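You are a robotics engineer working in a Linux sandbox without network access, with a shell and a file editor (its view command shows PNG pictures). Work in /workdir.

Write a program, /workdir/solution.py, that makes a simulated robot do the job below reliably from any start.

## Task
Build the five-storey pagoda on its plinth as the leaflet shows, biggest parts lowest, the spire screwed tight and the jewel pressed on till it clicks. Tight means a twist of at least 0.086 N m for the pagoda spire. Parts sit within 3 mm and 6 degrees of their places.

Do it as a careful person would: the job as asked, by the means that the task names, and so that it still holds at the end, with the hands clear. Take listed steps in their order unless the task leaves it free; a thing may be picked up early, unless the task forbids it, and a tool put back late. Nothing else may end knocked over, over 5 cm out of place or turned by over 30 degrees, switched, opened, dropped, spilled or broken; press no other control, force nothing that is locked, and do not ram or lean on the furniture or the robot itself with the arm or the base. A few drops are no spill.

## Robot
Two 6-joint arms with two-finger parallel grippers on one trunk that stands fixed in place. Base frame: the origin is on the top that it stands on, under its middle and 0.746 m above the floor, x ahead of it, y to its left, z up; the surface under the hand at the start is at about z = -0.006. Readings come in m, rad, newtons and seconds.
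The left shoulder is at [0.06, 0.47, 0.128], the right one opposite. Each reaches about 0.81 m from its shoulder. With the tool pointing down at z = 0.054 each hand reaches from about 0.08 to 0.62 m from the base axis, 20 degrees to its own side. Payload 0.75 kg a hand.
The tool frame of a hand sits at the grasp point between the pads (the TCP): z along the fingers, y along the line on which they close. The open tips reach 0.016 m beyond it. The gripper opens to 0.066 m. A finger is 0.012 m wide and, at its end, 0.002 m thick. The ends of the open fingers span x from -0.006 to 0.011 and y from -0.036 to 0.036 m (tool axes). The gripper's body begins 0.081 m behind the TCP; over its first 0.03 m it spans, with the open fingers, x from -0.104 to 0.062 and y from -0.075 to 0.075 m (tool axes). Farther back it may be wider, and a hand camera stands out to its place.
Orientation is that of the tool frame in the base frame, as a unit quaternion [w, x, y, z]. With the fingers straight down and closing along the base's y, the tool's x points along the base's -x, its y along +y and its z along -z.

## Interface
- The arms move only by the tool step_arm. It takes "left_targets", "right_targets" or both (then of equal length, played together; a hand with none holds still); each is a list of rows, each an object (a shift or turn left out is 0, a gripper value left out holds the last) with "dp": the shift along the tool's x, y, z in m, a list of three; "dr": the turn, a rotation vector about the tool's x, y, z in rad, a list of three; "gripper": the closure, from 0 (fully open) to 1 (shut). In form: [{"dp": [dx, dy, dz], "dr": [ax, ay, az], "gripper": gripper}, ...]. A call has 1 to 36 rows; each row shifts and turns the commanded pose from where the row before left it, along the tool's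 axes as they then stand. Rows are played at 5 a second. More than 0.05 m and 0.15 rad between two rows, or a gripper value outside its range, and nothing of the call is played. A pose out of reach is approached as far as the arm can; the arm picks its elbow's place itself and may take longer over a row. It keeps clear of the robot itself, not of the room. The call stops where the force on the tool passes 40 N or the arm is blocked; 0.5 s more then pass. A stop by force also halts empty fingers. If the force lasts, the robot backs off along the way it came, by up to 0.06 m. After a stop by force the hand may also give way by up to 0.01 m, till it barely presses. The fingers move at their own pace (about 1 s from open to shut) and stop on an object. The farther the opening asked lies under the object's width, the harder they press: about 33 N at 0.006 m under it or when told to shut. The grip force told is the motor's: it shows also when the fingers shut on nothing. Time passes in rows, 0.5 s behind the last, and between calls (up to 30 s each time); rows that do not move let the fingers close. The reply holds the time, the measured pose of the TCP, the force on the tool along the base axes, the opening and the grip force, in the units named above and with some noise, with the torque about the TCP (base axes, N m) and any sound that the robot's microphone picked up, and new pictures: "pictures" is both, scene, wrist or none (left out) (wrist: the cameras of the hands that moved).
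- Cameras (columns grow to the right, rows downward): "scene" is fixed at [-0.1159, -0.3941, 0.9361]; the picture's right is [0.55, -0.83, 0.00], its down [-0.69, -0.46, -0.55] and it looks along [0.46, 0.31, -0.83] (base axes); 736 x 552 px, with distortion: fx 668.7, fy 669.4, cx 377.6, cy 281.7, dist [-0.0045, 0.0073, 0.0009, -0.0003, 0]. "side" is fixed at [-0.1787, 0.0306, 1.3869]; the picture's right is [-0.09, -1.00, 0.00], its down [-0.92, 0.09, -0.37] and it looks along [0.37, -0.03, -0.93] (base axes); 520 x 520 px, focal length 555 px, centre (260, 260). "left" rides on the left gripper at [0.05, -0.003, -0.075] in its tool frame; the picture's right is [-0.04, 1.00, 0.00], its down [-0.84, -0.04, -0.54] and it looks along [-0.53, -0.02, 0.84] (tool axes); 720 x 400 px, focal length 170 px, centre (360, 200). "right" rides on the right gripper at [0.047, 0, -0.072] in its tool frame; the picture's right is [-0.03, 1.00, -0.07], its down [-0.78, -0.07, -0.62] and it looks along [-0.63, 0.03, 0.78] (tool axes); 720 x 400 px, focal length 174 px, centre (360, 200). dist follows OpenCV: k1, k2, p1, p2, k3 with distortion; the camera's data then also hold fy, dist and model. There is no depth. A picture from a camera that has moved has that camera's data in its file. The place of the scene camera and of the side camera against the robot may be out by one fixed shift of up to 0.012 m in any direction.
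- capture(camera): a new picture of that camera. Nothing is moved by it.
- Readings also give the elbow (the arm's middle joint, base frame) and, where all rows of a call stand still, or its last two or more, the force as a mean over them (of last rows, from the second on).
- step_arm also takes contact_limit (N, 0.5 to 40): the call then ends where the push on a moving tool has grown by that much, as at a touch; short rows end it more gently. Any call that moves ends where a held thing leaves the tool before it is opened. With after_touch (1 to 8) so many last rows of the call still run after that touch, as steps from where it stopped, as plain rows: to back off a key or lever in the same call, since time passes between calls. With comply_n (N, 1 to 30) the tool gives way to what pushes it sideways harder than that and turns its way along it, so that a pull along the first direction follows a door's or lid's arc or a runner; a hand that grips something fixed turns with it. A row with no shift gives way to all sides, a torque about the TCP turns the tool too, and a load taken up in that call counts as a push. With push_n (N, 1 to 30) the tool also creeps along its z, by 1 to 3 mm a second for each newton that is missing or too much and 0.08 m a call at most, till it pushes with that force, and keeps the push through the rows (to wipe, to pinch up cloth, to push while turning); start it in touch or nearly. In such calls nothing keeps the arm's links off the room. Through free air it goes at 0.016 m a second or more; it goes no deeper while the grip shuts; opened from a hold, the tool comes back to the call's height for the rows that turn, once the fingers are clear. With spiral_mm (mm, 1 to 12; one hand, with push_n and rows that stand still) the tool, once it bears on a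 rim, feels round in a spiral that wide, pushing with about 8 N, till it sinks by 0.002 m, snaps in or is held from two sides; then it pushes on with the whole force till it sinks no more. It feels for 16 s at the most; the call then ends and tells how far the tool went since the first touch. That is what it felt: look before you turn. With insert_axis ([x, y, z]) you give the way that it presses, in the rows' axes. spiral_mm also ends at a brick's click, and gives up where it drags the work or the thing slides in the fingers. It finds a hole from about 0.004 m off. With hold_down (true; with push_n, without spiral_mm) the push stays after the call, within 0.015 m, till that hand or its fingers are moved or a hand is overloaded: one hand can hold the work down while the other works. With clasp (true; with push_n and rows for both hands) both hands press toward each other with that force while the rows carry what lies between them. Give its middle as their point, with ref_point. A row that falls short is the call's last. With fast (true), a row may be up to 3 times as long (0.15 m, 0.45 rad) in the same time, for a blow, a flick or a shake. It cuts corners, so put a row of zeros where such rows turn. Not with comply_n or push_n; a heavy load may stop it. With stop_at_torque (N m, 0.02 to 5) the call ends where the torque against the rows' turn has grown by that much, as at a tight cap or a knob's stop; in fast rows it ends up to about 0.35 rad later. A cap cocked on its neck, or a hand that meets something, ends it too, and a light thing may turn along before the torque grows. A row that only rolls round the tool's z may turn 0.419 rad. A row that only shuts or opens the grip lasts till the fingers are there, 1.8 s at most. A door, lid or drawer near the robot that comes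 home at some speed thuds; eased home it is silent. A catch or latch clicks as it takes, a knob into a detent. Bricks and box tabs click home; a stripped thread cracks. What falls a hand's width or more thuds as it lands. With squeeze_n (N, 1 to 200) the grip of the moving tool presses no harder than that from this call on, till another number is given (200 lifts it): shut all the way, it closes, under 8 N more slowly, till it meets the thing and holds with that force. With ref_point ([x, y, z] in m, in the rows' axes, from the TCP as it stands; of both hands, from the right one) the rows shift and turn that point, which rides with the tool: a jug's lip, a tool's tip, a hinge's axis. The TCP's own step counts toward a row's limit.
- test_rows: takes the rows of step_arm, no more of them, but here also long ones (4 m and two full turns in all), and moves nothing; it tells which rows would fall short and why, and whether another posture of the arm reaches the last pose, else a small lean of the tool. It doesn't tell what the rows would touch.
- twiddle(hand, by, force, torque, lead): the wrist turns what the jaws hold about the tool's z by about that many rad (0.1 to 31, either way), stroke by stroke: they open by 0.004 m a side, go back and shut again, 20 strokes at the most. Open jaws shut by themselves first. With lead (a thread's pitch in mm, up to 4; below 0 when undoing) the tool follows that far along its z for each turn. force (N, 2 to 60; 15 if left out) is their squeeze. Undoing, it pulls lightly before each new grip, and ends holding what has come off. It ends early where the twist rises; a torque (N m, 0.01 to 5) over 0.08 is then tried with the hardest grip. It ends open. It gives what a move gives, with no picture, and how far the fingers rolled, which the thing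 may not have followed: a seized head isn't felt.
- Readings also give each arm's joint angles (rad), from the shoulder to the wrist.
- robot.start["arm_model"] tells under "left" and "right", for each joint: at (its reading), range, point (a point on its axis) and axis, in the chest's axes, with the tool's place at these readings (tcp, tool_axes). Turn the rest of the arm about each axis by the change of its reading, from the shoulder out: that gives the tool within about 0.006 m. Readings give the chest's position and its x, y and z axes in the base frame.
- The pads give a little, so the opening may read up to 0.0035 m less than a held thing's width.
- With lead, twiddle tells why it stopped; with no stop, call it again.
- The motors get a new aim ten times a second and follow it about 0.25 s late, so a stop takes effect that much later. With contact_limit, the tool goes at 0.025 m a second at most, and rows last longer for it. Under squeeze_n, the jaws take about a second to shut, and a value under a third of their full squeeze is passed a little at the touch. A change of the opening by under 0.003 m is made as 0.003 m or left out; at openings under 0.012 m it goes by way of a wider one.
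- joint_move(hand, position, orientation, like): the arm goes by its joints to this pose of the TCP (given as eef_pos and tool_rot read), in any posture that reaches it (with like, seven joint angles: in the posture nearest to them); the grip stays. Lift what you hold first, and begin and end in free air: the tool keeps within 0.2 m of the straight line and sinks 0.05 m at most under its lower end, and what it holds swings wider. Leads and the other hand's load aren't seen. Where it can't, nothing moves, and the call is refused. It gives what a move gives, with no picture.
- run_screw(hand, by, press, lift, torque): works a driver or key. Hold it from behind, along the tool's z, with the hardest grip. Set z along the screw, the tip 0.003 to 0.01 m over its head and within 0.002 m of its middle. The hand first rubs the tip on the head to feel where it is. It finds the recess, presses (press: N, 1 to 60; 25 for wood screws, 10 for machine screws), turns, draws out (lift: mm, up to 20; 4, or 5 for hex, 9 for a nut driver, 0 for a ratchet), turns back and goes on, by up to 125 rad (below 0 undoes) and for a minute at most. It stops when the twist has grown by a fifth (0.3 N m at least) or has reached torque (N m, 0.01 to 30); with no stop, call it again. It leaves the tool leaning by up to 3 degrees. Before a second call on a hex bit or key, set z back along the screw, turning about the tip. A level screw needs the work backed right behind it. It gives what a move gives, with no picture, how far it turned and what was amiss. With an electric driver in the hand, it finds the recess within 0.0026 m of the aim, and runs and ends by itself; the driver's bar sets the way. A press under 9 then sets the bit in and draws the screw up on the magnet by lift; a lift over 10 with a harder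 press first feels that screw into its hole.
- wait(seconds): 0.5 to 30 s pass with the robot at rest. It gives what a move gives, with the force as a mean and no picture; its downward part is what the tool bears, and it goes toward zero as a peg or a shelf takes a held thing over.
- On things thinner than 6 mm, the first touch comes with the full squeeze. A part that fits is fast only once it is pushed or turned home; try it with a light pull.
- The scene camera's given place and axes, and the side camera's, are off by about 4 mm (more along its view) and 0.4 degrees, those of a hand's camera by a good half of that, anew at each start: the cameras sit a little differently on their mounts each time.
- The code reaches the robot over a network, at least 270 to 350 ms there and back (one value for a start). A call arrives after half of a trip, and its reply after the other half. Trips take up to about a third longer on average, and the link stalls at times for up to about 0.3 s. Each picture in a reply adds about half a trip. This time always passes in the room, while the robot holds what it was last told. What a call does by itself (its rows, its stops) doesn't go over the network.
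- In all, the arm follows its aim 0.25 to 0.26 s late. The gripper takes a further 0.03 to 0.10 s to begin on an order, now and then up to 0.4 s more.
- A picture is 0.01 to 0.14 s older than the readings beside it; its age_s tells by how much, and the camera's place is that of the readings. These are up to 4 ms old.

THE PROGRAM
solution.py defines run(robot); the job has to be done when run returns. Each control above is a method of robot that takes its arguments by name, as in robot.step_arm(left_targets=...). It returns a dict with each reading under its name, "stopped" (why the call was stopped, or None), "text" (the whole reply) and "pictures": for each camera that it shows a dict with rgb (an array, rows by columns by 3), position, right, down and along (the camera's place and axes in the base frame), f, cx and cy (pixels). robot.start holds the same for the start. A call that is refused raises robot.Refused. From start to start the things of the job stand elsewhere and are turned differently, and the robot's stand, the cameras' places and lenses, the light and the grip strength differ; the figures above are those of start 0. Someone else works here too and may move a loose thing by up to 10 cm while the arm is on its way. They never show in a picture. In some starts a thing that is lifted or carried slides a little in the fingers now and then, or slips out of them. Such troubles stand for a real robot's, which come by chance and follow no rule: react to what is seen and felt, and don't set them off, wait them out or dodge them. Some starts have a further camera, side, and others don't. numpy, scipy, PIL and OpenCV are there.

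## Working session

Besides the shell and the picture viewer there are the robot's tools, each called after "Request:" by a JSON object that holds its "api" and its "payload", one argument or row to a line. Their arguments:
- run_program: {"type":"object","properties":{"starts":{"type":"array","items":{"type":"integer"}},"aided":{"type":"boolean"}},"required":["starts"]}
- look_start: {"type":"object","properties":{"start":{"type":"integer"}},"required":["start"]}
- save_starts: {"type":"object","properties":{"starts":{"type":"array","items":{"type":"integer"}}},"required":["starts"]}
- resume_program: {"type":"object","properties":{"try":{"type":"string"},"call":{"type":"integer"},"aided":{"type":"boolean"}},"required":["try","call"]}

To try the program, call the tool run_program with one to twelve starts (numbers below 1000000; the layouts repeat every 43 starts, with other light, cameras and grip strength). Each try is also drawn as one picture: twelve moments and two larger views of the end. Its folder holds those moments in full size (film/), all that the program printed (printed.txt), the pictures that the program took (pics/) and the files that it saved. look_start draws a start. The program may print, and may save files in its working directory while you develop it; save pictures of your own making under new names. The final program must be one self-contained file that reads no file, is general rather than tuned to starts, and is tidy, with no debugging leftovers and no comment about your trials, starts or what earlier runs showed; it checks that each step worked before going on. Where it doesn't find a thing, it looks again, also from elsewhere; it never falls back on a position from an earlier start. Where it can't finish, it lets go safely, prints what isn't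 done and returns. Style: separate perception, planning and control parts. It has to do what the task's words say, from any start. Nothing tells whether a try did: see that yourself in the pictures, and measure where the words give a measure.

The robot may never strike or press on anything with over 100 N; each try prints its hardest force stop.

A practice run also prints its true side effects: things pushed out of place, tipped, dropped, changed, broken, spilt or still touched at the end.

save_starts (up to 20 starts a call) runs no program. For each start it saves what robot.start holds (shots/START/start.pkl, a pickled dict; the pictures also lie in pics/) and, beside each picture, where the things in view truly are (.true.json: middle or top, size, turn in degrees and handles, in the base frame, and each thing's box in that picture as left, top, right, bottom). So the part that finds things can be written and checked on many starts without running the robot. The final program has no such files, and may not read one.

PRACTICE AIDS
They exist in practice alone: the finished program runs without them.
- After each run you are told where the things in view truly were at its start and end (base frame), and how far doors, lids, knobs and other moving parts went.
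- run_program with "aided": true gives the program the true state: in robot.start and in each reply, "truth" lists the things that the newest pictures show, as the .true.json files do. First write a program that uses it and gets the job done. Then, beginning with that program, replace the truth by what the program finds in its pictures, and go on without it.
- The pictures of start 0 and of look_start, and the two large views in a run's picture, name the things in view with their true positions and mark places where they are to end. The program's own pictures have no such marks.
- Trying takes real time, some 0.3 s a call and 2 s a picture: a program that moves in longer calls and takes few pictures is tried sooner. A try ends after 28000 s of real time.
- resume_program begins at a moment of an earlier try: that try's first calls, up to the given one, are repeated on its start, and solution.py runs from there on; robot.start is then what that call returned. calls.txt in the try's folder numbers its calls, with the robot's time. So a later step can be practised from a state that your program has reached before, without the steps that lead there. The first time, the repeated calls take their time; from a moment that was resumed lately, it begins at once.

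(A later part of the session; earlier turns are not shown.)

```bash
cd /workdir && cat src/00_geometry.py src/10_shapes.py
```

```text
"""Builds the five-storey model pagoda with two arms.

Perception fits 3D models of the parts to the hand cameras' pictures and keeps one Kalman filter over
the parts' poses, their common scale and the arms' reading errors. Planning picks grips, regrips and
paths. Control drives the soft joints, and the job ties the steps together and checks each of them.
Lengths are in metres unless a name or a comment says millimetres.
"""
import functools
import itertools
from collections import namedtuple

import cv2
import numpy as np
from scipy.ndimage import binary_erosion, gaussian_filter, maximum_filter
from scipy.spatial import ConvexHull
from scipy.spatial.transform import Rotation

# ======================================================================================================
# Geometry
# ======================================================================================================

MM = 0.001
DEG = np.pi / 180
X, Y, Z = np.eye(3)
HANDS = ("left", "right")
norm = np.linalg.norm


def turn(vector):
    return cv2.Rodrigues(np.asarray(vector, float))[0]


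def turn_vector(matrix):
    return Rotation.from_matrix(matrix).as_rotvec()


def frame(rotation=None, place=(0, 0, 0)):
    pose = np.eye(4)
    pose[:3, 3] = place
    if rotation is not None:
        pose[:3, :3] = rotation
    return pose


def frame_of_axes(axes, place):
    u, _, vt = np.linalg.svd(np.transpose(axes))
    return frame(u @ vt, place)


def shift(vector):
    return frame(None, vector)


def spin(vector):
    return frame(turn(vector))


def inverse(pose):
    return frame(pose[:3, :3].T, -pose[:3, :3].T @ pose[:3, 3])


def apply(pose, points):
    return points @ pose[:3, :3].T + pose[:3, 3]


def twist(step):
    """The pose given by a shift and a rotation vector."""
    return frame(turn(step[3:]), step[:3])


def untwist(pose):
    return np.r_[pose[:3, 3], turn_vector(pose[:3, :3])]


def cross(a, b):
    return a[..., [1, 2, 0]] * b[..., [2, 0, 1]] - a[..., [2, 0, 1]] * b[..., [1, 2, 0]]


def adjoint(pose):
    """Takes a small twist from the axes of a pose to those of its parent."""
    matrix = np.zeros((6, 6))
    matrix[:3, :3] = matrix[3:, 3:] = pose[:3, :3]
    matrix[:3, 3:] = cross(pose[:3, 3], pose[:3, :3].T).T
    return matrix


def between(start, end, share):
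    step = untwist(inverse(start) @ end)
    return start @ twist(step * share)


def unit(vector):
    return vector / (norm(vector, axis=-1, keepdims=True) + 1e-12)


def heading(vector):
    return np.arctan2(vector[1], vector[0])


def angle(a, b):
    return np.arccos(np.clip(unit(a) @ unit(b), -1, 1))


def wrap(value, period=2 * np.pi):
    return (value + period / 2) % period - period / 2


def swing(a, b):
    """The least rotation that takes direction a to direction b."""
    return turn(unit(cross(a, b)) * angle(a, b))


def spread(shift_mm, turn_deg):
    """Covariance of a twist from its standard deviations, each one number or three."""
    return np.diag(np.r_[np.ones(3) * shift_mm * MM, np.ones(3) * turn_deg * DEG] ** 2)
# ======================================================================================================
# The kit: shapes at their nominal size, z up, origin in the middle of the foot
# ======================================================================================================

RED, WOOD, STONE, TILE, BRASS, STEEL, HOLE, PAPER, FINGER, ROBOT, ROOM = range(11)


class Shape:
    """A union of convex pieces, each given as (corners in mm, material)."""

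    def __init__(self, pieces, traced=lambda ends, material: True):
        planes, edges, faces, self.firsts, self.corners = [], [], [], [], []
        self.materials = np.array([material for _, material in pieces])
        for corners, material in pieces:
            corners = np.array(corners, float) * MM
            hull = ConvexHull(corners)
            _, first, face = np.unique(hull.equations[:, :3].round(4) + 0.0, axis=0,
                                       return_index=True, return_inverse=True)
            for i, k in np.argwhere(face[:, None] < face[hull.neighbors]):
                ends = corners[np.delete(hull.simplices[i], k)]
                if traced(ends, material):
                    edges.append([*ends, corners.mean(0)])
                    faces.append([len(planes) + face[i], len(planes) + face[hull.neighbors[i, k]], material])
            self.firsts.append(len(planes))
            self.corners.append(corners)
            planes.extend(hull.equations[first])
        self.planes = np.array(planes)
        self.edges, self.faces = np.reshape(edges, (-1, 3, 3)), np.reshape(faces, (-1, 3)).astype(int)
        self.points = np.vstack(self.corners)
        self.middle = (self.points.min(0) + self.points.max(0)) / 2
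        self.radius = norm(self.points - self.middle, axis=1).max()

    def hit(self, origin, rays):
        """Depth and material of each ray's first hit; infinite depth where it misses."""
        slope = rays @ self.planes[:, :3].T + 1e-12
        depth = -(self.planes[:, :3] @ origin + self.planes[:, 3]) / slope
        entry = np.maximum.reduceat(np.where(slope < 0, depth, -np.inf), self.firsts, axis=1)
        leave = np.minimum.reduceat(np.where(slope > 0, depth, np.inf), self.firsts, axis=1)
        entry = np.where((entry < leave) & (entry > 0), entry, np.inf)
        return entry.min(1), self.materials[entry.argmin(1)]

    def distance(self, points):
        """Roughly how far each point lies outside; negative inside."""
        heights = points @ self.planes[:, :3].T + self.planes[:, 3]
        return np.maximum.reduceat(heights, self.firsts, axis=1).min(1)


def square(*levels):
    """Corners of a square solid from (width, height) levels."""
    return [(x * w / 2, y * w / 2, z) for w, z in levels for x in (-1, 1) for y in (-1, 1)]


def lathe(*levels, sides=16):
    """Corners of a round solid from (diameter, height) levels."""
    angles = np.arange(sides) * 2 * np.pi / sides
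    grow = 1 / (1 + np.cos(np.pi / sides))
    return [(grow * d * np.cos(a), grow * d * np.sin(a), z) for d, z in levels for a in angles]


def box(xs, ys, zs):
    return list(itertools.product(xs, ys, zs))


class Part:
    """One piece of the kit. `seat` is the height at which the next piece sits on it, `hold` the
    (width, lowest, highest) of the stretch that the fingers take, `bulk` a plain body for clearances."""

    def __init__(self, name, kind, shape, bulk, seat, hold):
        self.name, self.kind, self.shape = name, kind, shape
        self.bulk = Shape([(corners, ROOM) for corners in bulk])
        self.seat = seat * MM
        self.hold_width, self.hold_low, self.hold_high = np.array(hold) * MM
        self.width = 2 * shape.points[:, 0].max()
        self.height = shape.points[:, 2].max()
        self.round = kind in ("spire", "jewel")


def make_plinth():
    steps = [square((120, 0), (120, 10)), square((97.4, 10), (97.4, 19))]
    peg = square((27.2, 19), (27.2, 26.1), (23.4, 28.7))
    shape = Shape([(steps[0], STONE), (steps[1], STONE), (peg, WOOD)])
    return Part("plinth", "plinth", shape, steps + [peg], 19, (27.2, 19, 26))


def make_storey(rank, size):
    width, height, peg_width = 53.5 - 5.57 * rank, 20.1 if rank else 27.8, 24.23 - 3.25 * rank
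    top = height + (27.4 if rank < 4 else 17.4)
    body = square((width, 0), (width, height))
    peg = square((peg_width, height), (peg_width, top - 2.6), (peg_width - 3.8, top))
    pieces = [(body, RED), (peg, WOOD)]
    if rank == 4:
        pieces.append((lathe((4.8, top), (4.8, 50.2), sides=8), STEEL))
    return Part(f"{size} storey", "storey", Shape(pieces), [corners for corners, _ in pieces],
                height, (peg_width, height, top - 2.6))


def make_roof(rank, size):
    eave, collar = 59.6 - 4.625 * rank, (51.9, 46.3, 40.8, 35.3, 26.2)[rank]
    hole = 24.57 - 3.24 * rank
    balcony = square((collar, 11.3), (collar, 18.55))
    pieces = [(balcony, RED), (square((hole, 18.5), (hole, 18.6)), HOLE)]
    marks = (-1, -0.75, -0.4, 0.4, 0.75, 1)
    for side, span in itertools.product(range(4), zip(marks, marks[1:])):
        wedge = [(r, r * u, z) for u in span for r, z in
                 ((eave, 3.7 * abs(u) ** 3), (eave, 2.9 + 3.7 * abs(u) ** 3), (collar / 2, 1), (collar / 2, 10.6))]
        pieces.append((np.array(wedge) @ turn(Z * side * np.pi / 2), TILE))

    def on_rim(ends, material):
        return material != TILE or np.abs(ends[:, :2]).max(1).min() > 0.99 * eave * MM

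    skirt = square((2 * eave, 0), (2 * eave, 4), (collar, 11))
    return Part(f"{size} roof", "roof", Shape(pieces, on_rim), [skirt, balcony], 18.55, (collar, 11.65, 18.55))


def make_spire():
    pieces = [lathe((20, 0), (20, 11.3), (12.5, 15.2)), lathe((4.7, 15), (4.7, 67), (3, 68.4), sides=8)]
    for ring in range(9):
        diameter, low = 17.1 - 0.55 * ring, 19.8 + 4.535 * ring
        pieces.append(lathe((diameter, low), (diameter, low + 2.1)))
    pieces.append(lathe((10.9, 59.9), (10.9, 61.7)))
    bulk = lathe((20, 0), (20, 11), (12, 61.7), (4, 68.4), sides=8)
    return Part("spire", "spire", Shape([(piece, BRASS) for piece in pieces]), [bulk], 61.7, (17, 19, 58))


def make_jewel():
    levels = (10.5, 0), (12.4, 3), (12.7, 7), (12.4, 11), (9.4, 14), (0.8, 18.3)
    return Part("jewel", "jewel", Shape([(lathe(*levels), BRASS)]), [lathe(*levels, sides=8)], 18, (12.7, 3, 11))


SIZES = ("biggest", "big", "medium", "small", "smallest")
PLINTH, SPIRE, JEWEL = make_plinth(), make_spire(), make_jewel()
STOREYS = [make_storey(*entry) for entry in enumerate(SIZES)]
ROOFS = [make_roof(*entry) for entry in enumerate(SIZES)]
PARTS = [PLINTH, *itertools.chain(*zip(STOREYS, ROOFS)), SPIRE, JEWEL]  # in the leaflet's order


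@functools.lru_cache(maxsize=8)
def make_fingers(gap):
    """Both fingers in the axes of the tool: the pointed blades and, roughly, the brackets behind them."""
    waist = box((-17.8,), (4.7, 17.2), (-30,)) + box((18.1,), (4.7, 22.45), (-30,))
    blade = box((-0.95, 8.86), (0, 1.66), (16.5,)) + waist
    root = waist + box((-25,), (6.7, 24), (-50,)) + box((21,), (6, 29), (-44,))
    bracket = box((-25, 23), (6, 40), (-85, -43)) + box((27,), (6, 40), (-62, -49))
    return Shape([((corners + Y * gap / MM / 2) * [1, side, 1], material) for side in (-1, 1)
                  for corners, material in ((blade, FINGER), (root, ROBOT), (bracket, ROBOT))],
                 lambda ends, material: ends[:, 2].max() > 0)


LEAFLET = Shape([(box((0, 193), (-210, 210), (0,)) + box((186, 193), (-210, 210), (265,)), PAPER)])
MAST = Shape([(lathe((85, 0), (85, 70), sides=8), ROBOT),
              (lathe((50, 70), sides=8) + box((-140, -60), (-25, 25), (500,)), ROBOT)])
ARM_FOOT = Shape([(box((-200, 102), (-102, 102), (-6, 0)), ROBOT), (lathe((125, 0), (125, 150), sides=8), ROBOT)])
```

```bash
cd /workdir && cat src/20_vision.py src/25_arm.py src/30_estimate.py
```

```text
# ======================================================================================================
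# Perception: pictures, colours and the fit of a shape's outline to a picture
# ======================================================================================================

Outline = namedtuple("Outline", "points normals inside outside")
Fit = namedtuple("Fit", "pose information pull quality count")


def soft(value):
    return 1 / (1 + np.exp(-np.clip(value, -20, 20)))


def warmth_of(colours):
    return np.log(colours + 8) @ np.float32([0.5, 0.5, -1])


def likeness(colours, table_warmth):
    """How well white-balanced colours suit each material, from 0 to 1, along a new last axis."""
    r, g, b = np.moveaxis(np.log(colours + 8), -1, 0)
    tint, warmth = np.abs(r - g) + np.abs(g - b), warmth_of(colours)
    red = soft((r - g - 0.38) * 18) * soft((r - 2 * g + b + 0.05) * 12)
    black = soft((4.4 - np.maximum(r, b)) * 7)
    by_material = {
        RED: red,
        WOOD: soft((warmth - 0.14) * 25) * soft((0.33 - r + g) * 16) * soft((g - 4.1) * 6),
        STONE: soft((0.16 - tint) * 35) * soft((g - 4.2) * 8),
        TILE: soft((0.04 - warmth) * 25) * soft((4.78 - g) * 5),
        BRASS: soft((warmth - max(table_warmth, 0.35) - 0.16) * 18) * (1 - red),
        STEEL: soft((0.25 - tint) * 16),
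        HOLE: soft((4.6 - r) * 4),
        PAPER: soft((0.16 - tint) * 35) * soft((g - 4.4) * 10),
        FINGER: black * soft((0.5 - tint) * 10),
        ROBOT: black,
        ROOM: soft((np.maximum(r, b) - 3.7) * 8),
    }
    return np.stack([by_material[material] for material in range(ROOM + 1)], -1)


class Picture:
    """A pinhole picture. Poses handed to it are in its camera's axes and may hold a scale."""

    def __init__(self, shot, gains=1.0, table_warmth=0.5):
        self.rgb = shot["rgb"].astype(np.float32) * np.float32(gains)
        self.table_warmth = table_warmth
        self.focal = shot["f"]
        self.centre = np.array([shot["cx"], shot["cy"]]) - 0.5
        self.size = np.array(self.rgb.shape[1::-1])

    def suits(self):
        return likeness(self.rgb, self.table_warmth)

    def suits_at(self, pixels, materials):
        columns, rows = np.moveaxis(np.clip(pixels + 0.5, 0, self.size - 1).astype(int), -1, 0)
        return self.suits[rows, columns, materials]

    def project(self, points):
        return self.centre + self.focal * points[..., :2] / np.maximum(points[..., 2:], 1e-3)

    def rays(self, pixels):
        pixels = np.atleast_2d(pixels)
        return np.c_[(pixels - self.centre) / self.focal, np.ones(len(pixels))]

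    def contains(self, pixels, margin=0):
        return ((pixels > margin) & (pixels < self.size - 1 - margin)).all(-1)

    def colours(self, pixels):
        pixels = pixels.astype(np.float32)
        return cv2.remap(self.rgb, pixels[..., 0], pixels[..., 1], cv2.INTER_LINEAR,
                         borderMode=cv2.BORDER_REPLICATE)

    def cast(self, things, pixels):
        """Depth and material that each pixel would show of the (shape, pose) things."""
        rays = self.rays(pixels)
        ways = unit(rays)
        depth, material = np.full(len(rays), np.inf), np.full(len(rays), ROOM)
        for shape, pose in things:
            middle = apply(pose, shape.middle)
            near = np.flatnonzero(middle @ middle - (ways @ middle) ** 2 < (1.15 * shape.radius) ** 2)
            if len(near):
                back = np.linalg.inv(pose)
                found, made_of = shape.hit(back[:3, 3], rays[near] @ back[:3, :3].T)
                closer = found < depth[near]
                depth[near[closer]], material[near[closer]] = found[closer], made_of[closer]
        return depth, material

    def outline(self, shape, pose, others, spacing=2.0):
        """Points on the visible borders between the shape's materials and whatever lies behind them."""
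        facing = shape.planes[:, :3] @ np.linalg.inv(pose)[:3, 3] + shape.planes[:, 3] > 0
        edges = apply(pose, shape.edges)
        chosen = np.flatnonzero((facing[shape.faces[:, 0]] != facing[shape.faces[:, 1]])
                                & (edges[:, :2, 2].min(1) > 0.008))
        first, last, inner = np.moveaxis(edges[chosen], 1, 0)
        run = self.project(last) - self.project(first)
        normals = unit(run[:, ::-1] * [1, -1])
        inward = self.project(0.99 * first + 0.01 * inner) - self.project(first)
        normals *= -np.sign((normals * inward).sum(1))[:, None]
        lengths = np.minimum(norm(run, axis=1), 40 * spacing)
        marks = np.arange(spacing / 2, lengths.sum(), spacing)
        edge = np.searchsorted(np.cumsum(lengths), marks)
        share = ((np.cumsum(lengths)[edge] - marks) / lengths[edge])[:, None]
        points = shape.edges[chosen[edge], 0] * share + shape.edges[chosen[edge], 1] * (1 - share)
        placed = apply(pose, points)
        shown = self.contains(self.project(placed), 3)
        points, placed, edge = points[shown], placed[shown], edge[shown]
        normals, inside = normals[edge], shape.faces[chosen[edge], 2]
        probes = self.project(placed) + np.array([-0.1, 0.1, -1.8, 1.8])[:, None, None] * normals
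        depth, seen = (found.reshape(4, -1) for found in self.cast([(shape, pose), *others], probes.reshape(-1, 2)))
        clear = ((seen[0] == inside) & (seen[2] == inside) & (seen[1] != inside) & (seen[3] == seen[1])
                 & (seen[1] != ROBOT) & (depth[1] > placed[:, 2] - 0.002) & (depth[0] > placed[:, 2] - 0.006))
        return Outline(points[clear], normals[clear], inside[clear], seen[1, clear])

    def find_edges(self, pixels, outline, reach):
        """For each outline point: how far along its normal the real edge lies, and how sure that is."""
        steps = np.arange(-np.ceil(reach) - 3, np.ceil(reach) + 3.1, 0.5)
        along = outline.normals[:, None]
        colours = self.colours(pixels[:, None] + steps[:, None] * along)
        suits, rows = likeness(colours, self.table_warmth), np.arange(len(pixels))
        inside, outside = suits[rows, :, outline.inside], suits[rows, :, outline.outside]
        k, roots = np.arange(6, len(steps) - 6), np.sqrt(colours)
        score = (np.sqrt(norm(roots[:, k + 2] - roots[:, k - 2], axis=2))
                 * (inside[:, k - 3] + inside[:, k - 5]) / 2
                 * (1 - 0.4 * (inside[:, k + 3] + inside[:, k + 5])) * (0.1 + 0.9 * outside[:, k + 4]))
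        best = (score * np.exp(-0.6 * (steps[k] / reach) ** 2)).argmax(1)
        offsets, window = steps[k[best]], np.arange(-2.5, 2.6, 0.5)
        for _ in range(2):
            colours = self.colours(pixels[:, None] + (offsets[:, None] + window)[..., None] * along)
            before = colours[:, :3].mean(1)
            change = colours[:, -3:].mean(1) - before
            contrast = norm(change, axis=1) + 1e-6
            passed = np.einsum("nkc,nc->nk", colours[:, 2:-2] - before[:, None], change) / contrast[:, None] ** 2
            offsets = offsets + np.clip((0.5 - passed.clip(-0.2, 1.2).mean(1)) * 3.5, -1.5, 1.5)
        return offsets, np.clip(score[rows, best] / 0.6, 0, 1) ** 2 * np.clip((contrast - 6) / 20, 0, 1)

    def fit(self, shape, start, doubt, others=(), scale=1.0, rounds=9):
        """Moves a shape from the pose `start`, whose covariance is `doubt`, onto its edges in the picture.
        The edges' evidence on a twist from the fitted pose comes back as a Gaussian in information form."""
        sized, stiffness = np.diag([scale, scale, scale, 1]), np.linalg.inv(doubt)
        pose, reach, result = start, None, None
        spacing = np.clip(shape.radius * self.focal / norm(apply(start, shape.middle)) / 14, 0.7, 3)
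        for _ in range(rounds):
            outline = self.outline(shape, pose @ sized, others, spacing)
            if len(outline.points) < 12:
                return None
            placed = apply(pose, outline.points * scale)
            lever = np.c_[outline.normals, -(outline.normals * placed[:, :2]).sum(1) / placed[:, 2]]
            lever = (lever * self.focal / placed[:, 2:]) @ pose[:3, :3]
            slopes = np.c_[lever, cross(outline.points * scale, lever)]
            if reach is None:
                reach = np.clip(2.5 * np.sqrt(((slopes @ doubt) * slopes).sum(1).mean()), 2, 12)
            offsets, sure = self.find_edges(self.project(placed), outline, reach)
            weights = sure / (1 + (offsets / (0.3 * reach)) ** 2) * spacing / (0.5 * reach) ** 2
            weights *= np.where(outline.inside == TILE, 0.3, 1)  # eaves are easily taken for their shadows
            slopes = np.c_[slopes, np.ones(len(slopes))]  # blur widens or narrows an outline as a whole
            full, pull = slopes.T @ (slopes * weights[:, None]), slopes.T @ (weights * offsets)
            blur = full[:6, 6] / (full[6, 6] + 1 / 0.15 ** 2)
            information = full[:6, :6] - np.outer(blur, full[6, :6])
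            pull = pull[:6] - blur * pull[6]
            step = np.linalg.solve(information + stiffness, pull + stiffness @ untwist(inverse(pose) @ start))
            pose, moved = pose @ twist(step), slopes[:, :6] @ step
            quality = np.mean((np.abs(offsets - moved) < 1) & (sure > 0.15))
            result = Fit(pose, information, pull - information @ step, quality, len(sure) * spacing)
            if reach <= 2 and np.abs(moved).mean() < 0.15:
                break
            reach = max(2, min(reach, max(0.6 * reach, 3 * np.abs(moved).mean())))
        return result
# ======================================================================================================
# Perception: the arms' geometry and readings
# ======================================================================================================

JOINTS = [0, 1, 3, 4, 5, 6]  # the third of the seven reported angles is no joint on these arms


class Linkage:
    """Forward and inverse kinematics of one arm, as its motors read it. At zero it stands straight up."""

    AXES = np.array([Z, Y, Y, Z, Y, Z])

    def __init__(self, start, hand):
        model = start["arm_model"][hand]
        points = np.array([*np.array(model["point"])[JOINTS], model["tcp"]]) + start["chest position"]
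        self.hand, self.limits = hand, np.array(model["range"])[JOINTS]
        self.signs = np.where(self.AXES[:, 2], np.sign(model["axis"][0][2]), 1)  # the arms count mirror-wise
        self.foot, self.shoulder = points[:2]
        self.links, rotation = np.empty((6, 3)), np.eye(3)
        for i, reading in enumerate(np.array(model["at"])[JOINTS] * self.signs):
            rotation = rotation @ turn(self.AXES[i] * reading)
            self.links[i] = (points[i + 1] - points[i]) @ rotation
        self.links[np.abs(self.links) < 2 * MM] = 0

    def chain(self, joints):
        """The tool's pose, and a point on and the direction of each joint's axis."""
        rotation, place = np.eye(3), self.foot
        pivots, axes = np.empty((6, 3)), np.empty((6, 3))
        for i, vector in enumerate(self.AXES * joints[:, None]):
            pivots[i], axes[i] = place, rotation @ self.AXES[i]
            rotation = rotation @ turn(vector)
            place = place + rotation @ self.links[i]
        return frame(rotation, place), pivots, axes

    def forward(self, joints):
        return self.chain(joints)[0]

    def jacobian(self, joints):
        """The tool's pose, and its twist in its own axes for each joint."""
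        pose, pivots, axes = self.chain(joints)
        back = pose[:3, :3]
        return pose, np.c_[cross(axes, pose[:3, 3] - pivots) @ back, axes @ back].T

    def solve(self, goal):
        """The joint angles, elbow up and wrist bent forward, that bring the tool to `goal`, or None."""
        upper, lower = norm(self.links[1]), self.links[2:4, 2].sum()
        wrist = goal[:3, 3] - goal[:3, 2] * self.links[4:, 2].sum() - self.shoulder
        cosine = (wrist @ wrist - upper ** 2 - lower ** 2) / (2 * upper * lower)
        if abs(cosine) > 1:
            return None
        bend, crank = np.arccos(cosine), angle(self.links[1], Z)
        lean = angle(wrist, Z) - np.arctan2(lower * np.sin(bend), upper + lower * cosine)
        rest = (turn(Z * heading(wrist)) @ turn(Y * (lean + bend))).T @ goal[:3, :3]
        return np.array([heading(wrist), lean - crank, bend + crank, heading(rest[:, 2]),
                         angle(rest[:, 2], Z), np.arctan2(rest[2, 1], -rest[2, 0])])

    def read(self, reply):
        """Joint angles from a reply, refined by its more finely rounded tool position."""
        joints = np.array(reply[f"{self.hand}_joint angles"])[JOINTS] * self.signs
        told = frame(Rotation.from_quat(np.roll(reply[f"{self.hand}_tool_rot"], -1)).as_matrix(),
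                     reply[f"{self.hand}_eef_pos"])
        pose, slopes = self.jacobian(joints)
        trust = np.array([3.0] * 3 + [0.4] * 3)
        slopes, miss = slopes * trust[:, None], untwist(inverse(pose) @ told) * trust
        return joints + np.linalg.solve(slopes.T @ slopes + np.eye(6), slopes.T @ miss)
# ======================================================================================================
# Perception: one filter over the kit's scale, the arms' reading errors and the parts' poses
# ======================================================================================================

class Filter:
    """An extended Kalman filter over named vectors and poses. A pose's error is a twist in its own axes."""

    def __init__(self, sizes):
        ends = np.cumsum(list(sizes.values()))
        self.slots = {key: slice(end - size, end) for (key, size), end in zip(sizes.items(), ends)}
        self.values, self.cov = {}, np.zeros((ends[-1], ends[-1]))

    def select(self, key):
        return np.eye(len(self.cov))[self.slots[key]]

    def put(self, key, value, own, slopes=None):
        """Sets a quantity. Its error follows the others' by `slopes` and has the covariance `own` on top."""
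        slot = self.slots[key]
        slopes = 0 * self.select(key) if slopes is None else slopes
        shared = slopes @ self.cov
        self.cov[slot], self.cov[:, slot] = shared, shared.T
        self.cov[slot, slot] = shared @ slopes.T + own
        self.values[key] = value

    def doubt(self, slopes):
        return slopes @ self.cov @ slopes.T

    def update(self, slopes, information, pull):
        gain = self.cov @ slopes.T @ np.linalg.inv(np.eye(len(pull)) + information @ self.doubt(slopes))
        step = gain @ pull
        self.cov = self.cov - gain @ information @ slopes @ self.cov
        carry = np.eye(len(step))
        for key, value in self.values.items():
            slot = self.slots[key]
            if value.ndim == 2:
                self.values[key] = value @ twist(step[slot])
                carry[slot, slot] = adjoint(inverse(twist(step[slot])))
            else:
                self.values[key] = value + step[slot]
        self.cov = carry @ (self.cov + self.cov.T) @ carry.T / 2


class Estimate:
    """Where the hands, their cameras and the parts truly are."""

    ERRORS = {"offset": [0.02, 0.01, 0.015, 0.04, 0.03, 0.04], "base": [0.005] * 3 + [0.004, 0.004, 1e-4]}

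    def __init__(self, start):
        sizes = {"scale": 1, **{part: 6 for part in PARTS}}
        for hand in HANDS:
            sizes.update({(hand, name): len(sd) for name, sd in self.ERRORS.items()})
            sizes.update({(hand, "mount"): 6, (hand, "play"): 6})
        self.filter = Filter(sizes)
        self.values = self.filter.values
        self.links = {hand: Linkage(start, hand) for hand in HANDS}
        self.joints, self.gaps, self.holders, self.tower = {}, {}, {}, []
        self.fixtures = {hand: (ARM_FOOT, shift(link.foot * [1, 1, 0])) for hand, link in self.links.items()}
        self.fixtures["mast"] = MAST, np.eye(4)
        self.filter.put("scale", np.array([1.02]), np.array([[0.03 ** 2]]))
        self.read(start)
        for hand in HANDS:
            for name, sd in self.ERRORS.items():
                self.filter.put((hand, name), np.zeros(len(sd)), np.diag(sd) ** 2)
            shot = start["pictures"][hand]
            camera = frame_of_axes([shot["right"], shot["down"], shot["along"]], shot["position"])
            mount = inverse(self.links[hand].forward(self.joints[hand])) @ camera
            self.filter.put((hand, "mount"), mount, spread([1.5, 1.5, 3], 0.25))

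    def read(self, reply):
        for hand in HANDS:
            joints = self.links[hand].read(reply)
            kept = np.exp(-2 * norm(joints - self.joints[hand])) if hand in self.joints else 0
            key = hand, "play"  # what the error model misses; it fades as the posture changes
            self.filter.put(key, kept * self.values.get(key, np.zeros(6)), (1 - kept ** 2) * spread(0.35, 0.12),
                            kept * self.filter.select(key))
            self.joints[hand], self.gaps[hand] = joints, reply[f"{hand}_finger_gap"]

    @property
    def scale(self):
        return self.values["scale"][0]

    @property
    def sized(self):
        return np.diag([self.scale] * 3 + [1])

    @property
    def table(self):
        return self.values[PLINTH][2, 3] if PLINTH in self.values else 0.0

    def known(self):
        return [part for part in PARTS if part in self.values]

    def tool_and_slopes(self, hand, joints=None):
        joints, select = self.joints[hand] if joints is None else joints, self.filter.select
        pose, by_joint = self.links[hand].jacobian(joints + self.values[hand, "offset"])
        slopes = by_joint @ select((hand, "offset"))
        slopes += adjoint(inverse(pose)) @ select((hand, "base"))
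        return (twist(self.values[hand, "base"]) @ pose @ twist(self.values[hand, "play"]),
                slopes + select((hand, "play")))

    def pose_and_slopes(self, key):
        """The pose in the base frame of a part or a camera mount, and how its error follows the state's."""
        own, slopes = self.values[key], self.filter.select(key)
        hand = self.holders.get(key) if key in PARTS else key[0]
        if hand is None:
            return own, slopes
        tool, tool_slopes = self.tool_and_slopes(hand)
        return tool @ own, slopes + adjoint(inverse(own)) @ tool_slopes

    def tool(self, hand, joints=None):
        return self.tool_and_slopes(hand, joints)[0]

    def pose(self, key):
        return self.pose_and_slopes(key)[0]

    def middle(self, part):
        return apply(self.pose(part), part.shape.middle * self.scale)

    def camera(self, hand):
        return self.pose((hand, "mount"))

    def joints_for(self, hand, tool):
        """The readings at which the hand truly stands at `tool`, or None."""
        goal = inverse(twist(self.values[hand, "base"])) @ tool @ inverse(twist(self.values[hand, "play"]))
        true = self.links[hand].solve(goal)
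        return None if true is None else true - self.values[hand, "offset"]

    def sighting(self, hand, part):
        """The pose in which a hand's camera should see a part, and how its error follows the state's."""
        camera, camera_slopes = self.pose_and_slopes((hand, "mount"))
        pose, slopes = self.pose_and_slopes(part)
        seen = inverse(camera) @ pose
        slopes = slopes - adjoint(inverse(seen)) @ camera_slopes
        slopes[:3] += inverse(seen)[:3, 3:] / self.scale @ self.filter.select("scale")
        return seen, slopes

    def weigh(self, fit, slopes, noise):
        """Softens a fit's evidence by the noise of the shape models. Gives it with its surprise (chi squared)."""
        soften = np.linalg.inv(np.eye(6) + fit.information @ noise)
        information, pull = soften @ fit.information, soften @ fit.pull
        doubt = self.filter.doubt(slopes) + 1e-3 * noise
        tight, loose = (np.linalg.inv(information + np.linalg.inv(cov)) for cov in (doubt, doubt + spread(5, 10)))
        return information, pull, pull @ (loose - tight) @ pull

    def locate(self, part, pose):
        """Notes a newly found part. The plinth stands level on the table and begins the tower."""
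        self.holders.pop(part, None)
        if part is PLINTH:
            level = frame(turn(Z * heading(pose[:, 0])), [*pose[:2, 3], self.table])
            self.filter.put(part, level, spread([50, 50, 10], [0.1, 0.1, 30]))
            self.tower = [part]
        else:
            self.filter.put(part, pose, spread(10, 15))

    def loosen(self, part, own):
        self.filter.put(part, self.values[part], own, self.filter.select(part))

    def unsettle(self, part):
        if part in self.tower:
            self.shake_tower(5)
        else:
            self.loosen(part, spread(10, 15))

    def forget(self, part):
        self.holders.pop(part, None)
        self.values.pop(part, None)

    def attach(self, part, hand, in_hand, own):
        self.filter.put(part, in_hand, own)
        self.holders[part] = hand

    def release(self, part, own):
        pose, slopes = self.pose_and_slopes(part)
        self.holders.pop(part)
        self.filter.put(part, pose, own, slopes)

    def stack(self, part, relative, own):
        """Notes that a part now sits on the tower, at the pose `relative` to the part under it."""
        pose, slopes = self.pose_and_slopes(self.tower[-1])
        self.holders.pop(part, None)
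        self.filter.put(part, pose @ relative, own, adjoint(inverse(relative)) @ slopes)
        self.tower.append(part)

    def shake_tower(self, force=1):
        """Allows for the tower having slid as a whole under a touch, and for the play in each of its joints."""
        for level, base in enumerate(self.tower):
            push = sum(self.filter.select(part).T @ adjoint(inverse(self.values[part]) @ self.values[base])
                       for part in self.tower[level:])
            own = spread([0.2, 0.2, 0.02], [0.03, 0.03, 0.5]) if level else spread([1, 1, 0.02], [0.01, 0.01, 1])
            self.filter.cov += force ** 2 * push @ own @ push.T
```

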